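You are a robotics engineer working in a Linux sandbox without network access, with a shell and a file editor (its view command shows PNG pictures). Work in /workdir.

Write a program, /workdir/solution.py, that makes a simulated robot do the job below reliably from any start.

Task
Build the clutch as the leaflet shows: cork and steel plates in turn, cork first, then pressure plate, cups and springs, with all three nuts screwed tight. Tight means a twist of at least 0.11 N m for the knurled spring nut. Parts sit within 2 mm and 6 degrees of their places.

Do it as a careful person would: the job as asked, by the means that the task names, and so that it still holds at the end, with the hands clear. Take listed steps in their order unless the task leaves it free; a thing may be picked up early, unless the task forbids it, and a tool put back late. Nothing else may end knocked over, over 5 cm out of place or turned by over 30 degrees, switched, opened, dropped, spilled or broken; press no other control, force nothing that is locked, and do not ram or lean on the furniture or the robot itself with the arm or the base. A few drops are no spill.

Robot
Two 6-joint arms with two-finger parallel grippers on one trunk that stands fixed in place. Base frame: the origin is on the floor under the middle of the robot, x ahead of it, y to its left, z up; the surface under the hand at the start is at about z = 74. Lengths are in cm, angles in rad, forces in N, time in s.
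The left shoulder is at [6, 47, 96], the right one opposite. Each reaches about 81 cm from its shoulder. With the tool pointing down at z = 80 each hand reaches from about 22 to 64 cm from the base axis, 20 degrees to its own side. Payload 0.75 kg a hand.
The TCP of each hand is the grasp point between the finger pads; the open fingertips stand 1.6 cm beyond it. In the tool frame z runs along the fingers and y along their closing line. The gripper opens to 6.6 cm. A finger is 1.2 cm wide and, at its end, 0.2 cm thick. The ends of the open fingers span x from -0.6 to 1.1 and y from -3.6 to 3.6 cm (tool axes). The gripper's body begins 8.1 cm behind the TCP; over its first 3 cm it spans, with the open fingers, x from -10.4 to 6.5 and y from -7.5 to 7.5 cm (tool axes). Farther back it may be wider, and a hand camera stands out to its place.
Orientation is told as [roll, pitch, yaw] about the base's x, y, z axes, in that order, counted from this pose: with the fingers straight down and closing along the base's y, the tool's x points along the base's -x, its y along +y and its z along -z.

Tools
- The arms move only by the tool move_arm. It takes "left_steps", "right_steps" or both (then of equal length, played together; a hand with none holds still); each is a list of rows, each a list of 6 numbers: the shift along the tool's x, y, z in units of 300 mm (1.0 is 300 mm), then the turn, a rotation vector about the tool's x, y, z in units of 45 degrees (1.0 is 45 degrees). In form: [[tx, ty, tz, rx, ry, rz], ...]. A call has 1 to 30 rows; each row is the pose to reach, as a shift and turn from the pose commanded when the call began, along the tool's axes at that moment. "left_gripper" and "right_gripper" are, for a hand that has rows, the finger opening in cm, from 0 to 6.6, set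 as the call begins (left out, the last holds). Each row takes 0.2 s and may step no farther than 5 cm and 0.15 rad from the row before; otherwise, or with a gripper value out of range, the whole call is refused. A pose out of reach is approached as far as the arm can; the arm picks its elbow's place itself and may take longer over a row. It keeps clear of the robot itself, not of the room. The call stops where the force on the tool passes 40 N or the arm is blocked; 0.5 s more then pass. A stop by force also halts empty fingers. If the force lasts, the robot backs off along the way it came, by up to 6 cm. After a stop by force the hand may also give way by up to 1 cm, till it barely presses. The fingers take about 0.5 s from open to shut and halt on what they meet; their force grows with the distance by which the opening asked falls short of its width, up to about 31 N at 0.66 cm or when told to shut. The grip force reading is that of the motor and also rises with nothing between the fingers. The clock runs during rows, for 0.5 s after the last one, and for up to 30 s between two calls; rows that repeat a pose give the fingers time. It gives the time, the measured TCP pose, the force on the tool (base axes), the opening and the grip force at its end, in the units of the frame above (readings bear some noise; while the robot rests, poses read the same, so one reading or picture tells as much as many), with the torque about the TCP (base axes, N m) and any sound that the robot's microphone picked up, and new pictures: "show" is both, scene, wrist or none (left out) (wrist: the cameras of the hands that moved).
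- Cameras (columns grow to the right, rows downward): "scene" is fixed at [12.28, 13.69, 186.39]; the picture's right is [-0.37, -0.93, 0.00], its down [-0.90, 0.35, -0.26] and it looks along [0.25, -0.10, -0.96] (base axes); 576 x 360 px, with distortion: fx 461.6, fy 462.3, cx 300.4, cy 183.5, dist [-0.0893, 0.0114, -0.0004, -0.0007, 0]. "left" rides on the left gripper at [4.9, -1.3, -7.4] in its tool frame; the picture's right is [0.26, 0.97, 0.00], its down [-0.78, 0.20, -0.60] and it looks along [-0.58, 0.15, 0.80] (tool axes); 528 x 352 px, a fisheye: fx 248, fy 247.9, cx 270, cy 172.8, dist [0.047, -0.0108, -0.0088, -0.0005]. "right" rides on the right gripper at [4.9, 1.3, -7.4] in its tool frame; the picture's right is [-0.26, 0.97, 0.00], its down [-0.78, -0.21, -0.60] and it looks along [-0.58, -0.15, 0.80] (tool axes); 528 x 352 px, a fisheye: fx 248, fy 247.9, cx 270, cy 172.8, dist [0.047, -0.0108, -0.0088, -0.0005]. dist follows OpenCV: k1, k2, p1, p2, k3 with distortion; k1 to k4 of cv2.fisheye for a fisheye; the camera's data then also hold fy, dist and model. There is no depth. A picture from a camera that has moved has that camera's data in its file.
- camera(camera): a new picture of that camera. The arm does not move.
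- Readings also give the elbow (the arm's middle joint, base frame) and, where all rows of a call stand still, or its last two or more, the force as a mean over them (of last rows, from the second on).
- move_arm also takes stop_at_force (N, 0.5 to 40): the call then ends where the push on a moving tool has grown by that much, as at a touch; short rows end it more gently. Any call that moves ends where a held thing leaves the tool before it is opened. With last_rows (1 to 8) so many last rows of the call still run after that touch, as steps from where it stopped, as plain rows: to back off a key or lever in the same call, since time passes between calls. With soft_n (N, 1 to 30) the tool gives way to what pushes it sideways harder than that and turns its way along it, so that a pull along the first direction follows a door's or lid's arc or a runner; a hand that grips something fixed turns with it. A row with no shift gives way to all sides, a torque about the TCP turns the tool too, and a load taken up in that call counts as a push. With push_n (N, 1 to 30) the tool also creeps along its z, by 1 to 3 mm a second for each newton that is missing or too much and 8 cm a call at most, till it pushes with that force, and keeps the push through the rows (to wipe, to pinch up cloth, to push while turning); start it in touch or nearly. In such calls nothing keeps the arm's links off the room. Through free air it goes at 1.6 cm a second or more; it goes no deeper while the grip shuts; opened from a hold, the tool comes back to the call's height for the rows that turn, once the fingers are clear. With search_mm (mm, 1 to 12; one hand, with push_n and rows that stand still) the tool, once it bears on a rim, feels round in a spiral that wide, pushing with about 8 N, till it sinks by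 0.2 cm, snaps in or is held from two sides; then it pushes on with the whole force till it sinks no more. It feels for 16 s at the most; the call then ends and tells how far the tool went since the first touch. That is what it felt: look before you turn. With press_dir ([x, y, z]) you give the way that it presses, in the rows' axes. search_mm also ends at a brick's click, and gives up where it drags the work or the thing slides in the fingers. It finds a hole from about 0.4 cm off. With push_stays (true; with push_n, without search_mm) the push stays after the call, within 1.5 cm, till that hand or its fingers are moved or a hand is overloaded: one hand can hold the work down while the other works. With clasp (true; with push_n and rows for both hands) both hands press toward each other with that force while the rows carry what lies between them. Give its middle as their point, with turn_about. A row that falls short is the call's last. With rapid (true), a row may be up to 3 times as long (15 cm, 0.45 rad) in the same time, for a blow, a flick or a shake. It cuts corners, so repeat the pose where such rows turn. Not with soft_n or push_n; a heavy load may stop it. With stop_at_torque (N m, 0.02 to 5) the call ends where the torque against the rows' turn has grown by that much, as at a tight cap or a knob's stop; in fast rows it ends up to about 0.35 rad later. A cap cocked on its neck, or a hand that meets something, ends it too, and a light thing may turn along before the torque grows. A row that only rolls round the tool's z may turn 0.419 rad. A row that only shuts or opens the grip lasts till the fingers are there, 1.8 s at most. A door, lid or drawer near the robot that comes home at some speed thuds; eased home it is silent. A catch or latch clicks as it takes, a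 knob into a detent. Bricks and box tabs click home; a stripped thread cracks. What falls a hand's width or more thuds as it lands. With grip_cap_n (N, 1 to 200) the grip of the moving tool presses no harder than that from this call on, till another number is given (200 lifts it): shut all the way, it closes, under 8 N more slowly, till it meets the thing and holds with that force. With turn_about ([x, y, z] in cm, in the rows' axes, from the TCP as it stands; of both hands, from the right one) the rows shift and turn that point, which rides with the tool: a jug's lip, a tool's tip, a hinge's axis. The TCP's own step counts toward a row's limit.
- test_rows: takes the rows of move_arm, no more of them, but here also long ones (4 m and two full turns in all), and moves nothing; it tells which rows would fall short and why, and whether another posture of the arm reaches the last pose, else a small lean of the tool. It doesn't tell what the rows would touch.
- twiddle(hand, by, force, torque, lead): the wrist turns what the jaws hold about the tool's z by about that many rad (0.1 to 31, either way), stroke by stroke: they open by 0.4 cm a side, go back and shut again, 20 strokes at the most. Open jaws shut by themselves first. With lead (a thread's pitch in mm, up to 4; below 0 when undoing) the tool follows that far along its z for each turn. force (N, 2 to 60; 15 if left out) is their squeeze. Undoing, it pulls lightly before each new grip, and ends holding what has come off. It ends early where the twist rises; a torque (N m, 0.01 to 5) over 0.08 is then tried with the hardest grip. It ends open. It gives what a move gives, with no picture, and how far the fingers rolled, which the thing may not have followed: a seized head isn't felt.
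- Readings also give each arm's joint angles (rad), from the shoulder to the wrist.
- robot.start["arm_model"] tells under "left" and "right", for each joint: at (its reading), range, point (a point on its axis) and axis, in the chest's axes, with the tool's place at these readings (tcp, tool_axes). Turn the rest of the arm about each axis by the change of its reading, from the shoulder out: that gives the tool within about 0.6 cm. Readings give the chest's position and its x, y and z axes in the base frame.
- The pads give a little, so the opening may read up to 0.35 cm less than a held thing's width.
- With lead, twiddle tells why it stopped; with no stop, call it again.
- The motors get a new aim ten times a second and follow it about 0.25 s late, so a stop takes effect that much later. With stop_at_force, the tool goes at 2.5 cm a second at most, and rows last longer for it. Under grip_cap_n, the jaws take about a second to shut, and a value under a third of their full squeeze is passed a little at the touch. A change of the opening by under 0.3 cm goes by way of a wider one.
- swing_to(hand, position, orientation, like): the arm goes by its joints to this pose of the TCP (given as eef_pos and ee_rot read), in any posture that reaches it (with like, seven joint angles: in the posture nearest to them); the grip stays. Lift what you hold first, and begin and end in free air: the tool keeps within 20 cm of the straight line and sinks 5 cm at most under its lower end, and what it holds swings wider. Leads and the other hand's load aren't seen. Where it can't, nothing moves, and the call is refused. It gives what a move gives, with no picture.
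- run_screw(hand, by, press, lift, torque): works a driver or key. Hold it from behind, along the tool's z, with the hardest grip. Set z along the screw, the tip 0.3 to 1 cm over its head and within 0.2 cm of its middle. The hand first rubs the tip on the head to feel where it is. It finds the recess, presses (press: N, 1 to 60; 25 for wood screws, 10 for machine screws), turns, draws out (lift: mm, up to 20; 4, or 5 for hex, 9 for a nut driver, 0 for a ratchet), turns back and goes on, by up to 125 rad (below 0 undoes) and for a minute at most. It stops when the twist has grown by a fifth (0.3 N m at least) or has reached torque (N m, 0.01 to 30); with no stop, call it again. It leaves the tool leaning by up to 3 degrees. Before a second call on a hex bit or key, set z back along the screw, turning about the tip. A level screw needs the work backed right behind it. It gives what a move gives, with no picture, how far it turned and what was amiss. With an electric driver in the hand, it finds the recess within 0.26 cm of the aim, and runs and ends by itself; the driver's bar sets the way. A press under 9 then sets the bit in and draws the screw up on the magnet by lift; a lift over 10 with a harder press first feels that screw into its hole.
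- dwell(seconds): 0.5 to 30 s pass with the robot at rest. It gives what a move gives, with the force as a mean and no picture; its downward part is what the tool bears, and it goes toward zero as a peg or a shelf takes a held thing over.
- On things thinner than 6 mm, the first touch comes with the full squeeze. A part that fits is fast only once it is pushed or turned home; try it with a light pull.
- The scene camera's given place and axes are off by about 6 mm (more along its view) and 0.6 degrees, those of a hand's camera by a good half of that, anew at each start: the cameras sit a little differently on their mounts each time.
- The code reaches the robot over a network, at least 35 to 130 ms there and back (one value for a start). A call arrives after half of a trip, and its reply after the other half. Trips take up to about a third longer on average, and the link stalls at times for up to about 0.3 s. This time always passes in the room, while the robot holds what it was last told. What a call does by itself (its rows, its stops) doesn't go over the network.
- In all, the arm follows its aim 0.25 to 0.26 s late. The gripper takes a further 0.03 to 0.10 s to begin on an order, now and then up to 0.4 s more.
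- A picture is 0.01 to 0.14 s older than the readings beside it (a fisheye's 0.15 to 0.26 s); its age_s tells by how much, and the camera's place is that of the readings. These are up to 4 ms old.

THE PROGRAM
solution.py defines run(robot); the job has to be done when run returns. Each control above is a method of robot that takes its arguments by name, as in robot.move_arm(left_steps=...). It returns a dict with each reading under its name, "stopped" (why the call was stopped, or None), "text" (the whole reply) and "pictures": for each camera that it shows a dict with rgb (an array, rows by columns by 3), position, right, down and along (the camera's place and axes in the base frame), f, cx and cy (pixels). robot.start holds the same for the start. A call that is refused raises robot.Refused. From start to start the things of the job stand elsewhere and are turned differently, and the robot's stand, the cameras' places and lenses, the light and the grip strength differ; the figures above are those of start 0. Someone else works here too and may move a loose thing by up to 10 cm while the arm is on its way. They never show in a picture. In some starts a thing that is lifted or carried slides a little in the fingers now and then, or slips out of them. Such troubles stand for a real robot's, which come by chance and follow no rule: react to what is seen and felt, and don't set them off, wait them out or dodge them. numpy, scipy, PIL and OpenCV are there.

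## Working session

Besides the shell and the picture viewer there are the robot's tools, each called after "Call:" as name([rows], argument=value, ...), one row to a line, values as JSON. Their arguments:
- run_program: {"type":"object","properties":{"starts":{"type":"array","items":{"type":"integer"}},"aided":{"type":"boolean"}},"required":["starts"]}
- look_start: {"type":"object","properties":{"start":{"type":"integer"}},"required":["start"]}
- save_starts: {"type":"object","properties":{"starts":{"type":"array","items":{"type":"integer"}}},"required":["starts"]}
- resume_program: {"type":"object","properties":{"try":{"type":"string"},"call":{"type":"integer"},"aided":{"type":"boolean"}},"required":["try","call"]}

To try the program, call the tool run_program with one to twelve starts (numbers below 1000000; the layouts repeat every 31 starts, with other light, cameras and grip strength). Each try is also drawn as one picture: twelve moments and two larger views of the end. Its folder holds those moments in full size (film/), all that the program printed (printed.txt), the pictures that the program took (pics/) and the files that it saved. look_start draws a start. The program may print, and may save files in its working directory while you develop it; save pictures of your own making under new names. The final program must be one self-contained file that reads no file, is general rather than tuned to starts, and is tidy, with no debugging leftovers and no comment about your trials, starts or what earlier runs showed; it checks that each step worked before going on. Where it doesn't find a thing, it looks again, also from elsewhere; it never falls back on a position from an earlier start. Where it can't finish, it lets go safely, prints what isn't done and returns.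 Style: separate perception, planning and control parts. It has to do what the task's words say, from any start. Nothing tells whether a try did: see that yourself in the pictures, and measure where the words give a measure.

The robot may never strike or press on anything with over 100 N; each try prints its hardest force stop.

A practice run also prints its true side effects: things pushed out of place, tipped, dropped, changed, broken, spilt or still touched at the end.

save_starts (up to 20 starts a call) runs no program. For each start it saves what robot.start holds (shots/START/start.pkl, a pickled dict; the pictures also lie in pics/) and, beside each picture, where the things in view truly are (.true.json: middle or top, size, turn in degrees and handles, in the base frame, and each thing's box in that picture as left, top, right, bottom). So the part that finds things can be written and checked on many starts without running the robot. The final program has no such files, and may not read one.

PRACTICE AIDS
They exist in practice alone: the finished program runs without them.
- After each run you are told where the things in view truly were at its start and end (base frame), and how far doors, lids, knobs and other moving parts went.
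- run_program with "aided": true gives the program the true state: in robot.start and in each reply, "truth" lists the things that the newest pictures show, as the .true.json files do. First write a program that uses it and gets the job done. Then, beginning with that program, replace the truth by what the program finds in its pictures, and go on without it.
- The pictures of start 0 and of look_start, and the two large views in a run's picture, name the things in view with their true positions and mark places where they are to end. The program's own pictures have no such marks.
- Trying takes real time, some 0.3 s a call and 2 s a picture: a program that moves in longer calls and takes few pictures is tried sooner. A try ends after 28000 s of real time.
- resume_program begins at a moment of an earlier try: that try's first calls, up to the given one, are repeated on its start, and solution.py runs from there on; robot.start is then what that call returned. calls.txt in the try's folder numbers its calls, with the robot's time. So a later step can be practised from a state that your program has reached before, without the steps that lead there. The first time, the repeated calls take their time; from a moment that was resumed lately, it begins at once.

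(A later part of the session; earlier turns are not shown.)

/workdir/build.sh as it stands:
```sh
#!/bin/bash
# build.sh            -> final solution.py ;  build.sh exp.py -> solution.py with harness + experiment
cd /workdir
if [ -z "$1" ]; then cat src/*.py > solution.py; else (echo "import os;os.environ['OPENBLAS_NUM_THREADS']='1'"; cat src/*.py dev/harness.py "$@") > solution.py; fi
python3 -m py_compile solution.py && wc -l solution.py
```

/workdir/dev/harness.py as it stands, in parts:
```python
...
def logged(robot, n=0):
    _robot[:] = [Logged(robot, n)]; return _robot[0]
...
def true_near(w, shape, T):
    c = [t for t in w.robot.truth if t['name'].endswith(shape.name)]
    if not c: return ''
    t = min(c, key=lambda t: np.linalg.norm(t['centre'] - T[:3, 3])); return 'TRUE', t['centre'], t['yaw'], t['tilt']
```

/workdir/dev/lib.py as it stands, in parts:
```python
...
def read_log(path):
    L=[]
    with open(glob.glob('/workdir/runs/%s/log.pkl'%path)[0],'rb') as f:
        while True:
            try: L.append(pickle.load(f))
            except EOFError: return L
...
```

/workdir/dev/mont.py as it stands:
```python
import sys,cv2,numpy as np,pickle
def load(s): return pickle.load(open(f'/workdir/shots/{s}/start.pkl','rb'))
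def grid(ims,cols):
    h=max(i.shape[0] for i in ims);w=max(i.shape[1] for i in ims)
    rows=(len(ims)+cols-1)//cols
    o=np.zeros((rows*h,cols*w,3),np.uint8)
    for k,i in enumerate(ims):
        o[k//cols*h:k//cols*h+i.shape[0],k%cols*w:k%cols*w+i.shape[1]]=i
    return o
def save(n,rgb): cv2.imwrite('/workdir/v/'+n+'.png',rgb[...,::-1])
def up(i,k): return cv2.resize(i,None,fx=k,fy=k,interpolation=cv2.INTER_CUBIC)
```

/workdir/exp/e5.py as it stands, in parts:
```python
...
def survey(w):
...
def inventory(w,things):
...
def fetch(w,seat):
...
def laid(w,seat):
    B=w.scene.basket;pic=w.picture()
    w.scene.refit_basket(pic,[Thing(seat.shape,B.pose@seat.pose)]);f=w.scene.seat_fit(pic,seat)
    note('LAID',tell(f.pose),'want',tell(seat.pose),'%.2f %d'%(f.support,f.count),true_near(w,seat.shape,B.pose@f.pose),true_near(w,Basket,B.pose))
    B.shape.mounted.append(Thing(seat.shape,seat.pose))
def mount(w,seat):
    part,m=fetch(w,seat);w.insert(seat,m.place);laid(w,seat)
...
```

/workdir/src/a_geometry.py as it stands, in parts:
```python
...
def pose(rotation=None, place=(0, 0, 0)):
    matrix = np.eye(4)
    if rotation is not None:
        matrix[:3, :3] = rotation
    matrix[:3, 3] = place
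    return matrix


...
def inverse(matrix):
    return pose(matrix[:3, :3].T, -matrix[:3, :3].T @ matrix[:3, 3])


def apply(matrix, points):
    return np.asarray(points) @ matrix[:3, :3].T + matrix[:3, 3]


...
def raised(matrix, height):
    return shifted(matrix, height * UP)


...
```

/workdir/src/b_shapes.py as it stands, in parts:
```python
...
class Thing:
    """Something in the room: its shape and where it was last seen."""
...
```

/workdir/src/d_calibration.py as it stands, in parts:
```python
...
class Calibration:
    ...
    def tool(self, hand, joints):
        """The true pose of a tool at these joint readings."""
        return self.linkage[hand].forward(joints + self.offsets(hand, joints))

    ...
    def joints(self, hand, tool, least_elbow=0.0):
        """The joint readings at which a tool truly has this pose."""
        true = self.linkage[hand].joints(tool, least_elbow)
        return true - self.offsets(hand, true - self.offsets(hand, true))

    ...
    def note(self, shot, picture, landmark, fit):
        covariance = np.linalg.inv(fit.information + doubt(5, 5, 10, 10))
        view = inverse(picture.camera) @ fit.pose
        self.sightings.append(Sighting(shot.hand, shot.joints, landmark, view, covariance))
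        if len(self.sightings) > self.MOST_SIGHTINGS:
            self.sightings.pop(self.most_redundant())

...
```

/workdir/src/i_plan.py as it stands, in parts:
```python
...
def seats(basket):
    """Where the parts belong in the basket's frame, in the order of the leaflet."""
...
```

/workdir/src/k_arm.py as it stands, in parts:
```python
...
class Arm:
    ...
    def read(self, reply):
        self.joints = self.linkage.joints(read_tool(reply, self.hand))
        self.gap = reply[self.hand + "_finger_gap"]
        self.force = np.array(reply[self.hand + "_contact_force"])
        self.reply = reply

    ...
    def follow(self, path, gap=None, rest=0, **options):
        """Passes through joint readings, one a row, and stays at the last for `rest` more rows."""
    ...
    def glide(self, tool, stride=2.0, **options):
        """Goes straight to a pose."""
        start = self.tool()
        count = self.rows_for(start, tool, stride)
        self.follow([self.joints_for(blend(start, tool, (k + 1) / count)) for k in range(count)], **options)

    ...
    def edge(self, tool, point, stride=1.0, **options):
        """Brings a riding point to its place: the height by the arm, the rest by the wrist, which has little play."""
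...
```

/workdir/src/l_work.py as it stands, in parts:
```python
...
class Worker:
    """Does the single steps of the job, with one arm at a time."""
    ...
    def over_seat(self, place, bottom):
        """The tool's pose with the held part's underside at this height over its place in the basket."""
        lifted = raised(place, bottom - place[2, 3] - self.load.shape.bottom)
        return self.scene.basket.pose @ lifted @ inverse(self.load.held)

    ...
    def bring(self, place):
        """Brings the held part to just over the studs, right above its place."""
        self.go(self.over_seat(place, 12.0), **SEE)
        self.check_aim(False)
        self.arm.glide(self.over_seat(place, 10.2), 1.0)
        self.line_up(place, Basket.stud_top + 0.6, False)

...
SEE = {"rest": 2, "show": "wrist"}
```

Call:
resume_program(try="013_start24", call=221, aided=true)

```text
start 24: the program crashed; ended at 420 s after 0 calls; force stops 0; side effects: none; picture: runs/014_start24/film.png
truly, at the start (base frame, cm): clutch basket middle [50.7, 17.8, 78.3], turned -89.0 degrees; cork plate middle [34.8, 45.4, 76.5], turned -88.0 degrees; steel plate middle [36.7, -4.7, 76.4], turned -104.0 degrees; cork plate middle [48.3, 43.8, 76.5], turned -76.0 degrees; steel plate middle [36.7, -18.5, 76.4], turned -85.0 degrees; cork plate middle [36.5, 59.1, 76.5], turned -103.0 degrees; steel plate middle [50.3, -18.5, 76.4], turned -110.0 degrees; cork plate middle [50.0, 57.5, 76.5], turned -82.0 degrees; pressure plate middle [35.0, -13.3, 77.3], turned -177.0 degrees; spring cup middle [61.4, 45.9, 75.0], turned 43.0 degrees; clutch spring middle [36.6, 15.9, 75.5], turned 135.0 degrees; spring cup middle [43.2, 32.7, 76.4], turned -123.0 degrees; clutch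 spring middle [38.6, 34.3, 76.9], turned 152.0 degrees; spring cup middle [28.4, 19.0, 75.0], turned 3.0 degrees; clutch spring middle [59.4, -4.5, 75.5], turned -122.0 degrees; knurled spring nut middle [61.4, -8.2, 74.8], turned -27.0 degrees
truly, at the end (base frame, cm): clutch basket middle [50.7, 17.8, 78.3], turned -89.0 degrees; cork plate middle [50.7, 17.8, 78.8], turned -149.0 degrees; steel plate middle [50.5, 17.7, 80.5], turned -149.0 degrees; cork plate middle [50.7, 17.8, 80.8], turned 31.0 degrees; steel plate middle [51.0, 17.7, 80.0], turned -96.0 degrees; cork plate middle [50.7, 17.8, 80.3], turned -149.0 degrees; pressure plate middle [50.4, -4.8, 77.1], turned 149.0 degrees; spring cup middle [61.4, 45.9, 75.0], turned 43.0 degrees; clutch spring middle [36.6, 15.9, 75.5], turned 135.0 degrees; spring cup middle [43.2, 32.7, 76.4], turned -123.0 degrees; spring cup middle [28.4, 19.0, 75.0], turned 3.0 degrees; clutch spring middle [59.4, -4.5, 75.5], turned -122.0 degrees; knurled spring nut middle [61.4, -8.2, 74.8], turned -27.0 degrees; knurled spring nut middle [46.8, -27.6, 74.8], turned -88.0 degrees; knurled spring nut middle [40.0, 9.9, 74.7], turned 1.0 degrees; clutch leaflet middle [72.6, 18.6, 87.3], turned -90.0 degrees
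Traceback (most recent call last):
  File "solution.py", line 1821, in run
    if robot.start['time']>1: w=restore(robot)
                                ~~~~~~~^^^^^^^
  File "solution.py", line 1744, in restore
    raise RuntimeError('no checkpoint at %s' % robot.start['time'])
RuntimeError: no checkpoint at 419.6
```

```bash
cd /workdir
cat > exp/e6.py <<'E'
def nut(w,seat):
    part,m=fetch(w,seat);arm=w.arm;h=arm.hand;w.bring(m.place);B=w.scene.basket
    def state(tag): note(tag,'foot',apply(inverse(B.pose)@arm.tool(),foot)-np.r_[m.place[:2,3],0],'q6 %.2f'%arm.joints[5],'gap',arm.gap,arm.force,arm.reply[h+'_wrist_torque'],true_near(w,Nut,B.pose@m.place))
    foot=w.load.foot()
    arm.edge(w.over_seat(m.place,8.2),foot,.3,show='wrist');state('down')
    for k in range(2):
        sg=1 if arm.joints[5]<0 or k else -1
        room=2.85-arm.joints[5];n=int(min(room,2.4)/.3)
        if n<1: break
        arm.read(w.robot.move_arm(**{h+'_steps':[[0,0,0,0,0,.3*(j+1)/(np.pi/4)] for j in range(n)]},push_n=3,show='wrist'));state('turned')
    for k in range(5):
        arm.read(w.robot.twiddle(hand=h,by=12 if k==0 else 31,force=15,torque=.15,lead=1.0));state('twiddle');t=arm.reply['text']
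        arm.follow([arm.joints],show='wrist');state('look')
        if 'tight' in t or 'twist' in t: break
    w.load=None;arm.glide(raised(arm.tool(),4.5),1.5,**SEE);laid(w,seat)
def run(robot):
    w=Worker(logged(robot));inventory(w,survey(w))
    B=w.scene.basket.shape;S=seats(B);B.mounted=[Thing(s.shape,s.pose) for s in S[:7]]
    for seat in S[7:14]: mount(w,seat)
    for seat in S[14:16]: nut(w,seat)
E
./build.sh exp/e5.py exp/e6.py
```

```text
1845 solution.py
```

Call:
run_program(starts=[23,24,26], aided=true)

```text
start 23: the program crashed; ended at 81 s after 20 calls; force stops 0; side effects: none; picture: runs/015_start23/film.png
truly, at the start (base frame, cm): clutch basket middle [52.6, 15.2, 78.3], turned -86.0 degrees; cork plate middle [43.2, 40.0, 76.5], turned -84.0 degrees; steel plate middle [43.4, -10.5, 76.4], turned -101.0 degrees; cork plate middle [56.8, 39.3, 76.5], turned -72.0 degrees; steel plate middle [44.1, -24.3, 76.4], turned -82.0 degrees; cork plate middle [43.9, 53.7, 76.5], turned -99.0 degrees; steel plate middle [57.7, -23.6, 76.4], turned -107.0 degrees; cork plate middle [57.5, 53.1, 76.5], turned -78.0 degrees; pressure plate middle [44.5, -25.4, 77.3], turned -109.0 degrees; spring cup middle [38.3, 23.1, 75.0], turned -143.0 degrees; clutch spring middle [32.6, 34.4, 75.5], turned 92.0 degrees; spring cup middle [31.8, -1.0, 75.0], turned -52.0 degrees; clutch spring middle [63.4, 19.6, 75.5], turned 1.0 degrees; spring cup middle [33.0, 18.2, 75.0], turned 105.0 degrees; clutch spring middle [41.9, 23.0, 75.5], turned -104.0 degrees; knurled spring nut middle [63.8, 14.7, 74.8], turned 142.0 degrees
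truly, at the end (base frame, cm): clutch basket middle [52.6, 15.2, 78.3], turned -86.0 degrees; cork plate middle [43.2, 40.0, 76.5], turned -84.0 degrees; steel plate middle [43.4, -10.5, 76.4], turned -101.0 degrees; cork plate middle [56.8, 39.3, 76.5], turned -72.0 degrees; steel plate middle [44.1, -24.3, 76.4], turned -82.0 degrees; cork plate middle [43.9, 53.7, 76.5], turned -99.0 degrees; steel plate middle [57.7, -23.6, 76.4], turned -107.0 degrees; cork plate middle [57.5, 53.1, 76.5], turned -78.0 degrees; pressure plate middle [44.5, -25.4, 77.3], turned -109.0 degrees; spring cup middle [38.3, 23.1, 75.0], turned -143.0 degrees; clutch spring middle [32.6, 34.4, 75.5], turned 92.0 degrees; spring cup middle [31.8, -1.0, 75.0], turned -52.0 degrees; clutch spring middle [63.4, 19.6, 75.5], turned 1.0 degrees; spring cup middle [33.0, 18.2, 75.0], turned 105.0 degrees; clutch spring middle [41.9, 23.0, 75.5], turned -104.0 degrees; knurled spring nut middle [63.8, 14.7, 74.8], turned 142.0 degrees
Traceback (most recent call last):
  File "solution.py", line 1844, in run
    for seat in S[7:14]: mount(w,seat)
                         ~~~~~^^^^^^^^
  File "solution.py", line 1819, in mount
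    part,m=fetch(w,seat);w.insert(seat,m.place);laid(w,seat)
           ~~~~~^^^^^^^^
  File "solution.py", line 1805, in fetch
    t=time.process_time();m,last=w.planner.to_seat(part,seat);note('MOVE',part.shape.name,'%.2f'%m.cost,m.hand,m.hold.lean/DEG,last,tell(m.place),'cpu %.1f'%(time.process_time()-t))
                                                                                                                                    ~~~~^^^^^^^^^
  File "solution.py", line 1745, in tell
    def tell(T): return '%s yaw %.1f lean %.1f' % (T[:3, 3].round(2), yaw_of(T) / DEG, lean_of(T) / DEG)
                                                   ~^^^^^^^
TypeError: 'NoneType' object is not subscriptable

start 24: the program crashed; ended at 209 s after 106 calls; force stops 0; side effects: none; picture: runs/015_start24/film.png
truly, at the start (base frame, cm): clutch basket middle [50.7, 17.8, 78.3], turned -89.0 degrees; cork plate middle [34.8, 45.4, 76.5], turned -88.0 degrees; steel plate middle [36.7, -4.7, 76.4], turned -104.0 degrees; cork plate middle [48.3, 43.8, 76.5], turned -76.0 degrees; steel plate middle [36.7, -18.5, 76.4], turned -85.0 degrees; cork plate middle [36.5, 59.1, 76.5], turned -103.0 degrees; steel plate middle [50.3, -18.5, 76.4], turned -110.0 degrees; cork plate middle [50.0, 57.5, 76.5], turned -82.0 degrees; pressure plate middle [35.0, -13.3, 77.3], turned -177.0 degrees; spring cup middle [61.4, 45.9, 75.0], turned 43.0 degrees; clutch spring middle [36.6, 15.9, 75.5], turned 135.0 degrees; spring cup middle [43.2, 32.7, 76.4], turned -123.0 degrees; clutch spring middle [38.6, 34.3, 76.9], turned 152.0 degrees; spring cup middle [28.4, 19.0, 75.0], turned 3.0 degrees; clutch spring middle [59.4, -4.5, 75.5], turned -122.0 degrees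; knurled spring nut middle [61.4, -8.2, 74.8], turned -27.0 degrees
truly, at the end (base frame, cm): clutch basket middle [50.7, 17.8, 78.3], turned -89.0 degrees; cork plate middle [34.8, 45.4, 76.5], turned -88.0 degrees; steel plate middle [36.7, -4.7, 76.4], turned -104.0 degrees; cork plate middle [48.3, 43.8, 76.5], turned -76.0 degrees; steel plate middle [36.7, -18.5, 76.4], turned -85.0 degrees; cork plate middle [36.5, 59.1, 76.5], turned -103.0 degrees; steel plate middle [50.3, -18.5, 76.4], turned -110.0 degrees; cork plate middle [50.0, 57.5, 76.5], turned -82.0 degrees; pressure plate middle [50.7, 17.8, 80.8], turned 148.0 degrees; spring cup middle [49.6, 16.0, 79.6], turned -39.0 degrees; clutch spring middle [36.6, 15.9, 75.5], turned 135.0 degrees; spring cup middle [52.8, 17.8, 79.6], turned -139.0 degrees; spring cup middle [49.6, 19.6, 79.6], turned 29.0 degrees; clutch spring middle [59.4, -4.5, 75.5], turned -122.0 degrees; knurled spring nut middle [61.4, -8.2, 74.8], turned -27.0 degrees; knurled spring nut middle [46.8, -27.6, 74.8], turned -88.0 degrees
Traceback (most recent call last):
  File "solution.py", line 1844, in run
    for seat in S[7:14]: mount(w,seat)
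                         ~~~~~^^^^^^^^
  File "solution.py", line 1819, in mount
    part,m=fetch(w,seat);w.insert(seat,m.place);laid(w,seat)
           ~~~~~^^^^^^^^
  File "solution.py", line 1803, in fetch
    close_look(w,part)
    ~~~~~~~~~~^^^^^^^^
  File "solution.py", line 1796, in close_look
    if w.look(part.pose[:3,3],20 if isinstance(part.shape,Plate) else 14) is not None: w.sight(part,1.5);return
       ~~~~~~^^^^^^^^^^^^^^^^^^^^^^^^^^^^^^^^^^^^^^^^^^^^^^^^^^^^^^^^^^^^
  File "solution.py", line 1585, in look
    self.go(tool, gap=6.6, **SEE)
    ~~~~~~~^^^^^^^^^^^^^^^^^^^^^^
  File "solution.py", line 1575, in go
    arm.travel(self.space.route(arm.hand, arm.joints, arm.joints_for(tool), np.concatenate(points)), **options)
    ~~~~~~~~~~^^^^^^^^^^^^^^^^^^^^^^^^^^^^^^^^^^^^^^^^^^^^^^^^^^^^^^^^^^^^^^^^^^^^^^^^^^^^^^^^^^^^^^^^^^^^^^^^^
  File "solution.py", line 1496, in travel
    self.follow(np.array([np.interp(marks, progress, column) for column in fine.T]).T, **options)
    ~~~~~~~~~~~^^^^^^^^^^^^^^^^^^^^^^^^^^^^^^^^^^^^^^^^^^^^^^^^^^^^^^^^^^^^^^^^^^^^^^^^^^^^^^^^^^
  File "solution.py", line 1468, in follow
    self.read(self.robot.move_arm(**{self.hand + "_steps": rows + rows[-1:] * rest}, **options))
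              ~~~~~~~~~~~~~~~~~~~^^^^^^^^^^^^^^^^^^^^^^^^^^^^^^^^^^^^^^^^^^^^^^^^^^^^^^^^^^^^^^
  File "solution.py", line 1709, in call
    try: r = getattr(s.r, name)(**kw)
             ~~~~~~~~~~~~~~~~~~^^^^^^
Refused: row 9 steps farther than a row can; nothing moved

start 26: the program crashed; ended at 131 s after 45 calls; force stops 0; side effects: cl press is still touched; picture: runs/015_start26/film.png
truly, at the start (base frame, cm): clutch basket middle [45.9, 20.2, 78.3], turned -90.0 degrees; cork plate middle [34.7, 42.6, 76.5], turned -82.0 degrees; steel plate middle [37.8, -4.0, 76.4], turned -104.0 degrees; cork plate middle [48.3, 42.5, 76.5], turned -70.0 degrees; steel plate middle [37.7, -17.8, 76.4], turned -86.0 degrees; cork plate middle [34.9, 56.4, 76.5], turned -97.0 degrees; steel plate middle [51.3, -17.9, 76.4], turned -110.0 degrees; cork plate middle [48.5, 56.3, 76.5], turned -76.0 degrees; pressure plate middle [40.1, -17.3, 77.3], turned -126.0 degrees; spring cup middle [27.3, 23.2, 75.0], turned 30.0 degrees; spring cup middle [35.9, 25.2, 75.0], turned 96.0 degrees; clutch spring middle [56.1, 18.2, 75.5], turned 66.0 degrees; spring cup middle [56.4, 14.7, 75.0], turned -3.0 degrees; knurled spring nut middle [26.7, 10.6, 74.8], turned 116.0 degrees; knurled spring nut middle [60.8, -5.9, 74.8], turned 129.0 degrees; knurled spring nut middle [27.4, 0.1, 74.8], turned 116.0 degrees
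truly, at the end (base frame, cm): clutch basket middle [45.9, 20.2, 78.3], turned -90.0 degrees; cork plate middle [34.7, 42.6, 76.5], turned -82.0 degrees; steel plate middle [37.8, -4.0, 76.4], turned -104.0 degrees; cork plate middle [48.3, 42.5, 76.5], turned -70.0 degrees; steel plate middle [37.7, -17.8, 76.4], turned -86.0 degrees; cork plate middle [34.9, 56.4, 76.5], turned -97.0 degrees; steel plate middle [51.3, -17.9, 76.4], turned -110.0 degrees; cork plate middle [48.5, 56.3, 76.5], turned -76.0 degrees; pressure plate middle [45.9, 20.0, 83.6], turned 31.0 degrees; spring cup middle [27.3, 23.2, 75.0], turned 30.0 degrees; spring cup middle [35.9, 25.2, 75.0], turned 96.0 degrees; clutch spring middle [56.1, 18.2, 75.5], turned 66.0 degrees; spring cup middle [56.4, 14.7, 75.0], turned -3.0 degrees; clutch spring middle [50.2, 7.7, 76.9], turned 115.0 degrees; knurled spring nut middle [26.7, 10.6, 74.8], turned 116.0 degrees; knurled spring nut middle [60.8, -5.9, 74.8], turned 129.0 degrees
Traceback (most recent call last):
  File "solution.py", line 1844, in run
    for seat in S[7:14]: mount(w,seat)
                         ~~~~~^^^^^^^^
  File "solution.py", line 1819, in mount
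    part,m=fetch(w,seat);w.insert(seat,m.place);laid(w,seat)
                         ~~~~~~~~^^^^^^^^^^^^^^
  File "solution.py", line 1684, in insert
    self.bring(place)
    ~~~~~~~~~~^^^^^^^
  File "solution.py", line 1680, in bring
    self.line_up(place, Basket.stud_top + 0.6, False)
    ~~~~~~~~~~~~^^^^^^^^^^^^^^^^^^^^^^^^^^^^^^^^^^^^^
  File "solution.py", line 1671, in line_up
    raise Setback("the basket is not where it was")
<run_path>.Setback: the basket is not where it was
```

```bash
cd /workdir/runs; sed -n '/MOVE/,$p' 015_start24/notes.txt | cut -c1-190; tail -5 015_start26/notes.txt | cut -c1-190
cd ../dev; python3 - <<'E'
from lib import *
L=read_log('015_start24');P=[r['pictures']['left']['rgb'] for n,k,r in L if isinstance(r,dict) and 'left' in r.get('pictures',{})]
L=read_log('015_start26');Q=[r['pictures']['left']['rgb'] for n,k,r in L if isinstance(r,dict) and 'left' in r.get('pictures',{})]
save('a',grid([up(p[:200,130:410],1.5) for p in P[-8:]+Q[-1:]],3))
E
```

```text
[20] MOVE pressure plate 2.20 left 29.999999999999996 True [0.  0.  6.3] yaw -30.0 lean 0.0 cpu 0.5
[22] sight pressure plate [ 35.24 -13.25  76.85] yaw 153.5 lean 0.2 0.78 139 [-0.36 -0.13  0.09] ('TRUE', [35.0, -13.3, 77.3], -177.0, 0)
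[23] sight pressure plate [ 35.26 -13.28  76.85] yaw 153.4 lean 0.0 0.73 137 [-0.03  0.02 -0.01] ('TRUE', [35.0, -13.3, 77.3], -177.0, 0)
[25] pick miss [ 0.    0.05  0.16 -0.  ]
[26] gap 1.15 of 1.2 [-0.1   0.13  0.11 -0.  ]
[27] held [-0.22  0.03  0.08 -0.25 -0.14 -0.26] 0.79 101 [ 35.3  -13.31  80.56] yaw -86.3 lean 0.8 ('TRUE', [35.1, -13.4, 80.9], -177.0, 1)
[28] held [ 0.03  0.    0.   -0.15  0.03 -0.03] 0.71 102 [50.47 17.56 86.65] yaw -118.7 lean 0.9 ('TRUE', [50.7, 17.3, 87.0], 150.0, 1)
[28]   in basket [ 0.46  0.   12.59] yaw -30.6 lean 0.8 0.51 71 [50.51 18.03 74.06] yaw -88.1 lean 0.3 ('TRUE', [50.7, 17.8, 78.3], -89.0, 0)
[32] held [ 0.   -0.    0.    0.07 -0.03  0.1 ] 0.68 101 [50.41 17.98 83.58] yaw -118.2 lean 0.6 ('TRUE', [50.6, 17.7, 83.9], 151.0, 1)
[32]   in basket [-0.   -0.12  9.58] yaw -29.8 lean 1.1 0.58 60 [50.62 18.01 74.  ] yaw -88.5 lean 0.6 ('TRUE', [50.7, 17.8, 78.3], -89.0, 0)
[33] lined [-0.    0.02 -0.05  0.01]
[37] held [ 0.01 -0.   -0.01 -0.03  0.14 -0.05] 0.67 102 [50.47 17.99 81.5 ] yaw -118.4 lean 0.6 ('TRUE', [50.7, 17.7, 81.8], 151.0, 1)
[37]   in basket [ 0.01 -0.04  7.46] yaw -29.9 lean 0.8 0.51 100 [50.59 18.04 74.04] yaw -88.5 lean 0.7 ('TRUE', [50.7, 17.8, 78.3], -89.0, 0)
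[37] lined [ 0.04  0.01  0.1  -0.  ]
[38] insert miss [-0.1  -0.01 -0.25 -0.  ] [-3.8  2.8  6.8] drop 0.1
[40]   seat fits [0.55 0.55 0.54 0.54 0.55 0.55 0.55 0.55]
[40] LAID [0.03 0.01 6.4 ] yaw 90.3 lean 0.3 want [0.  0.  6.3] yaw 90.0 lean 0.0 0.65 139 ('TRUE', [50.8, 17.7, 80.8], 151.0, 0) ('TRUE', [50.7, 17.8, 78.3], -89.0, 0)
[41] sight spring cup [42.68 32.87 76.36] yaw 0.5 lean 0.0 0.69 40 [-0.03  0.1  -0.04] ('TRUE', [43.2, 32.7, 76.4], -123.0, 0)
[41] MOVE spring cup 0.25 left 0.0 True [0.   2.11 5.42] yaw 60.0 lean 0.0 cpu 1.0
[42] sight spring cup [42.71 32.86 76.36] yaw 0.5 lean 0.1 0.67 50 [ 0.03 -0.01  0.  ] ('TRUE', [43.2, 32.7, 76.4], -123.0, 0)
[43] sight spring cup [42.75 32.89 76.38] yaw 0.5 lean 0.3 0.61 56 [0.05 0.03 0.01] ('TRUE', [43.2, 32.7, 76.4], -123.0, 0)
[46] pick miss [ 0.09 -0.02  0.17 -0.  ]
[47] gap 2.0 of 2.1 [ 0.17 -0.1   0.22 -0.01]
[48] held [ 0.08  0.03 -0.07 -1.65 -1.24  0.01] 0.57 48 [42.39 33.13 80.67] yaw -14.4 lean 2.3 ('TRUE', [42.9, 32.9, 80.6], -123.0, 2)
[49] held [-0.03  0.02  0.1  -0.35  0.1  -0.01] 0.57 49 [52.53 18.04 86.94] yaw -28.7 lean 0.6 ('TRUE', [52.8, 17.8, 86.9], -137.0, 1)
[49]   in basket [ 0.07  2.13 12.95] yaw 59.5 lean 0.3 0.52 219 [50.45 18.08 73.99] yaw -88.2 lean 0.3 ('TRUE', [50.7, 17.8, 78.3], -89.0, 0)
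[52] held [ 0.03 -0.01 -0.06 -0.25  0.04 -0.  ] 0.59 48 [52.29 18.26 83.73] yaw -27.9 lean 1.4 ('TRUE', [52.5, 18.0, 83.6], -136.0, 3)
[52]   in basket [-0.14  1.83  9.68] yaw 60.1 lean 1.5 0.53 184 [50.53 18.07 74.04] yaw -88.0 lean 0.4 ('TRUE', [50.7, 17.8, 78.3], -89.0, 0)
[53] lined [-0.05  0.03  0.57 -0.  ]
[56] held [ 0.1  -0.05 -0.14  1.1   0.93  0.01] 0.61 48 [52.46 18.17 82.01] yaw -28.0 lean 1.2 ('TRUE', [52.8, 17.8, 81.8], -136.0, 2)
[56]   in basket [-0.06  1.97  7.91] yaw 60.1 lean 1.5 0.53 174 [50.55 18.09 74.09] yaw -88.1 lean 0.5 ('TRUE', [50.7, 17.8, 78.3], -89.0, 0)
[60] lined [ 0.09 -0.05  0.69  0.  ]
[61] insert miss [-0.06  0.05  0.   -0.  ] [-2.2  1.5  6.6] drop 0.9534529546929988
[63]   seat fits [0.44 0.44 0.43 0.13 0.11 0.15 0.13 0.14 0.07 0.08 0.1 ]
[63] LAID [0.05 2.11 5.62] yaw -0.0 lean 0.3 want [0.   2.11 5.42] yaw 0.0 lean 0.0 0.71 40 ('TRUE', [52.9, 17.8, 79.6], -138.0, 0) ('TRUE', [50.7, 17.8, 78.3], -89.0, 0)
[64] sight spring cup [28.06 18.94 75.01] yaw 0.5 lean 0.0 0.80 40 [ 0.03 -0.01  0.01] ('TRUE', [28.4, 19.0, 75.0], 3.0, 0)
[64] MOVE spring cup 0.25 left 0.0 True [-1.83 -1.05  5.42] yaw 60.0 lean 0.0 cpu 1.1
[65] sight spring cup [28.09 19.02 74.99] yaw 0.5 lean 0.1 0.77 50 [ 0.03  0.08 -0.02] ('TRUE', [28.4, 19.0, 75.0], 3.0, 0)
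[66] sight spring cup [28.14 18.99 74.95] yaw 0.5 lean 0.3 0.61 54 [ 0.05 -0.02 -0.04] ('TRUE', [28.4, 19.0, 75.0], 3.0, 0)
[69] pick miss [-0.05 -0.    0.05  0.  ]
[70] gap 1.99 of 2.1 [-0.07 -0.01  0.08  0.01]
[71] held [-0.04  0.02 -0.   -1.45 -0.51  0.  ] 0.60 49 [28.08 19.16 79.38] yaw -44.6 lean 1.7 ('TRUE', [28.4, 19.2, 79.4], 3.0, 1)
[72] held [-0.04  0.    0.09 -0.87 -0.24 -0.  ] 0.56 47 [49.37 19.91 86.89] yaw -28.3 lean 1.2 ('TRUE', [49.7, 19.7, 86.9], 20.0, 1)
[72]   in basket [-1.9  -1.03 12.92] yaw 60.1 lean 1.0 0.58 266 [50.47 18.05 73.97] yaw -88.4 lean 0.1 ('TRUE', [50.7, 17.8, 78.3], -89.0, 0)
[77] held [ 0.01 -0.   -0.01 -0.34  0.05 -0.  ] 0.40 46 [49.23 19.78 84.13] yaw -28.5 lean 0.3 ('TRUE', [49.5, 19.5, 84.1], 19.0, 2)
[77]   in basket [-1.74 -1.19 10.15] yaw 60.0 lean 0.5 0.65 233 [50.5  18.06 73.98] yaw -88.4 lean 0.2 ('TRUE', [50.7, 17.8, 78.3], -89.0, 0)
[78] lined [-0.02  0.04  0.05  0.  ]
[81] held [ 0.13 -0.01 -0.13  0.34  1.9  -0.02] 0.53 45 [49.24 19.99 82.17] yaw -28.3 lean 2.2 ('TRUE', [49.6, 19.6, 82.0], 20.0, 1)
[81]   in basket [-1.93 -1.23  8.15] yaw 60.0 lean 2.4 0.67 222 [50.55 18.08 74.02] yaw -88.4 lean 0.2 ('TRUE', [50.7, 17.8, 78.3], -89.0, 0)
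[82] lined [0.05 0.01 0.02 0.01]
[83] insert miss [-0.09  0.04 -0.07  0.  ] [-2.4  0.2  5.8] drop 0.7177528118304393
[85]   seat fits [0.42 0.42 0.4  0.38 0.16 0.17 0.13 0.1  0.13 0.11 0.05]
[85] LAID [-1.88 -0.96  5.65] yaw -0.0 lean 0.8 want [-1.83 -1.05  5.42] yaw 0.0 lean 0.0 0.69 40 ('TRUE', [49.8, 19.6, 79.6], 30.0, 3) ('TRUE', [50.7, 17.8, 78.3], -89.0, 0)
[86] sight spring cup [60.82 46.44 75.01] yaw 0.5 lean 0.2 0.53 50 [0.02 0.31 0.01] ('TRUE', [61.4, 45.9, 75.0], 43.0, 0)
[86] MOVE spring cup 0.35 left 0.0 True [ 1.83 -1.06  5.42] yaw 0.0 lean 0.0 cpu 1.2
[87] sight spring cup [60.83 46.43 75.01] yaw 0.5 lean 0.2 0.65 50 [ 0.01 -0.01  0.  ] ('TRUE', [61.4, 45.9, 75.0], 43.0, 0)
[88] sight spring cup [60.88 46.47 75.01] yaw 0.5 lean 0.3 0.63 54 [ 0.05  0.03 -0.  ] ('TRUE', [61.4, 45.9, 75.0], 43.0, 0)
[90] pick miss [ 0.05 -0.01  0.25 -0.  ]
[91] gap 1.82 of 2.1 [ 0.05  0.1   0.34 -0.  ]
[92] held [ 0.    0.03 -0.16 -0.32 -0.89  0.  ] 0.60 39 [60.46 46.38 79.17] yaw 0.4 lean 0.5 ('TRUE', [61.1, 45.8, 79.0], 43.0, 1)
[93] held [ 0.03 -0.01 -0.06 -0.03 -0.17  0.  ] 0.79 38 [49.76 16.22 87.07] yaw -88.3 lean 0.9 ('TRUE', [50.1, 16.0, 87.0], -45.0, 1)
[93]   in basket [ 1.76 -0.7  13.2 ] yaw 0.1 lean 0.7 0.55 214 [50.45 18.03 73.88] yaw -88.4 lean 0.2 ('TRUE', [50.7, 17.8, 78.3], -89.0, 0)
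[96] held [ 0.01 -0.01 -0.02  0.07  0.12  0.  ] 0.68 38 [49.52 16.1  84.06] yaw -88.5 lean 0.5 ('TRUE', [49.8, 15.9, 84.0], -46.0, 1)
[96]   in basket [ 1.9  -1.1  10.08] yaw -0.1 lean 0.4 0.53 164 [50.59 18.   73.97] yaw -88.4 lean 0.2 ('TRUE', [50.7, 17.8, 78.3], -89.0, 0)
[98] lined [-0.03  0.04  0.18  0.  ]
[101] held [ 0.01 -0.   -0.02  0.23  0.51  0.  ] 0.71 38 [49.55 16.11 83.44] yaw -88.7 lean 1.2 ('TRUE', [49.8, 15.9, 83.4], -46.0, 2)
[101]   in basket [ 1.97 -1.01  9.48] yaw -0.3 lean 1.4 0.55 164 [50.54 18.04 73.96] yaw -88.4 lean 0.5 ('TRUE', [50.7, 17.8, 78.3], -89.0, 0)
[102] lined [-0.    0.02 -0.71  0.01]
[103] insert miss [ 0.05  0.   -0.08 -0.  ] [-0.9 -0.4 17.9] drop 1.1419945986203928
[105]   seat fits [0.42 0.44 0.18 0.12 0.12 0.14 0.15 0.13 0.07 0.06 0.08]
[105] LAID [ 1.75 -1.25  5.73] yaw 0.0 lean 1.8 want [ 1.83 -1.06  5.42] yaw 0.0 lean 0.0 0.72 40 ('TRUE', [49.6, 16.0, 79.6], -39.0, 3) ('TRUE', [50.7, 17.8, 78.3], -89.0, 0)
[38] held [ 0.08  0.03 -0.13  0.16  0.14 -0.1 ] 0.71 94 [51.23 -3.64 80.77] yaw -120.5 lean 0.8 ('TRUE', [50.9, -4.1, 81.1], -91.0, 1)
[39] held [ 0.02 -0.01 -0.02  0.21  0.13  0.17] 0.68 93 [45.86 20.14 86.35] yaw 1.2 lean 1.3 ('TRUE', [45.9, 19.7, 86.7], 31.0, 1)
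[39]   in basket [ 0.63 -0.03 12.37] yaw 90.0 lean 1.1 0.52 49 [45.87 20.71 73.98] yaw -88.9 lean 0.3 ('TRUE', [45.9, 20.2, 78.3], -90.0, 0)
[45] held [ 0.    0.    0.    0.05  0.05 -0.14] 0.72 93 [45.84 20.48 83.26] yaw 1.2 lean 0.4 ('TRUE', [45.9, 20.0, 83.6], 31.0, 0)
[45]   in basket [ 0.27 -0.01  9.23] yaw 90.7 lean 0.0 0.48 54 [45.91 20.73 74.02] yaw -89.5 lean 0.4 ('TRUE', [45.9, 20.2, 78.3], -90.0, 0)
```

View /workdir/v/a.png

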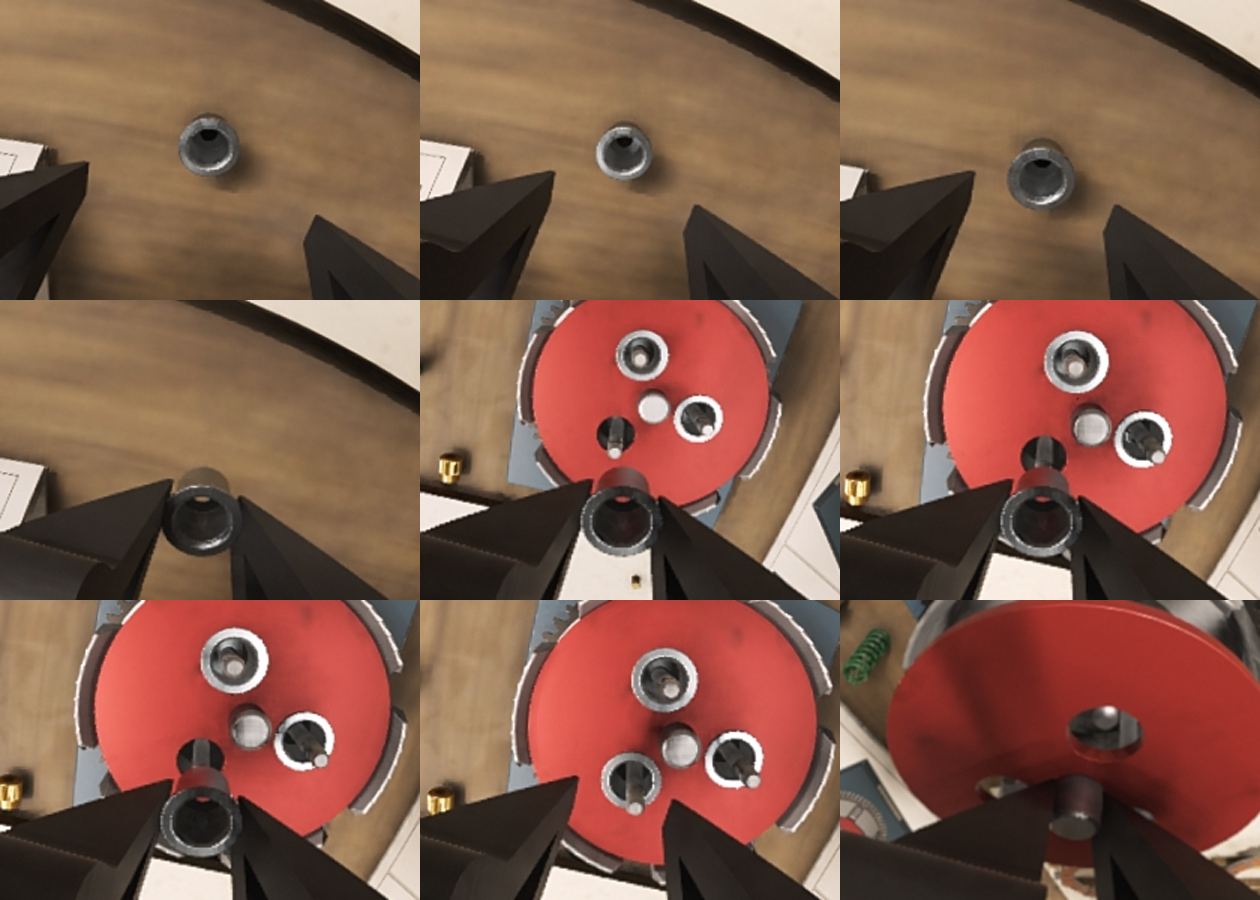

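```bash
cd /workdir; wc -l src/* exp/* dev/*; cat build.sh
```

```text
     183 src/a_geometry.py
     422 src/b_shapes.py
     287 src/c_vision.py
     143 src/d_calibration.py
      80 src/e_scene.py
      97 src/h_space.py
     195 src/i_plan.py
     124 src/k_arm.py
     163 src/l_work.py
      55 exp/e1.py
      23 exp/e2.py
      18 exp/e3.py
      67 exp/e4.py
      75 exp/e5.py
      20 exp/e6.py
       0 dev/__pycache__
      76 dev/base.py
   59273 dev/bviews.pkl
      17 dev/f1.py
      20 dev/g1.py
      34 dev/g2.py
      21 dev/g3.py
      33 dev/g4.py
      16 dev/g5.py
      31 dev/g6.py
      19 dev/g7.py
      20 dev/h1.py
      35 dev/h2.py
      55 dev/harness.py
     179 dev/kin.pkl
      18 dev/kin.py
      78 dev/lib.py
      11 dev/mont.py
       7 dev/t1.py
      16 dev/t10.py
      31 dev/t11.py
      30 dev/t12.py
      15 dev/t13.py
      14 dev/t2.py
      17 dev/t3.py
      23 dev/t4.py
       9 dev/t5.py
      16 dev/t6.py
      13 dev/t7.py
       7 dev/t8.py
       9 dev/t9.py
      11 dev/tr.py
   62106 total
#!/bin/bash
# build.sh            -> final solution.py ;  build.sh exp.py -> solution.py with harness + experiment
cd /workdir
if [ -z "$1" ]; then cat src/*.py > solution.py; else (echo "import os;os.environ['OPENBLAS_NUM_THREADS']='1'"; cat src/*.py dev/harness.py "$@") > solution.py; fi
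python3 -m py_compile solution.py && wc -l solution.pywc: dev/__pycache__: Is a directory
```

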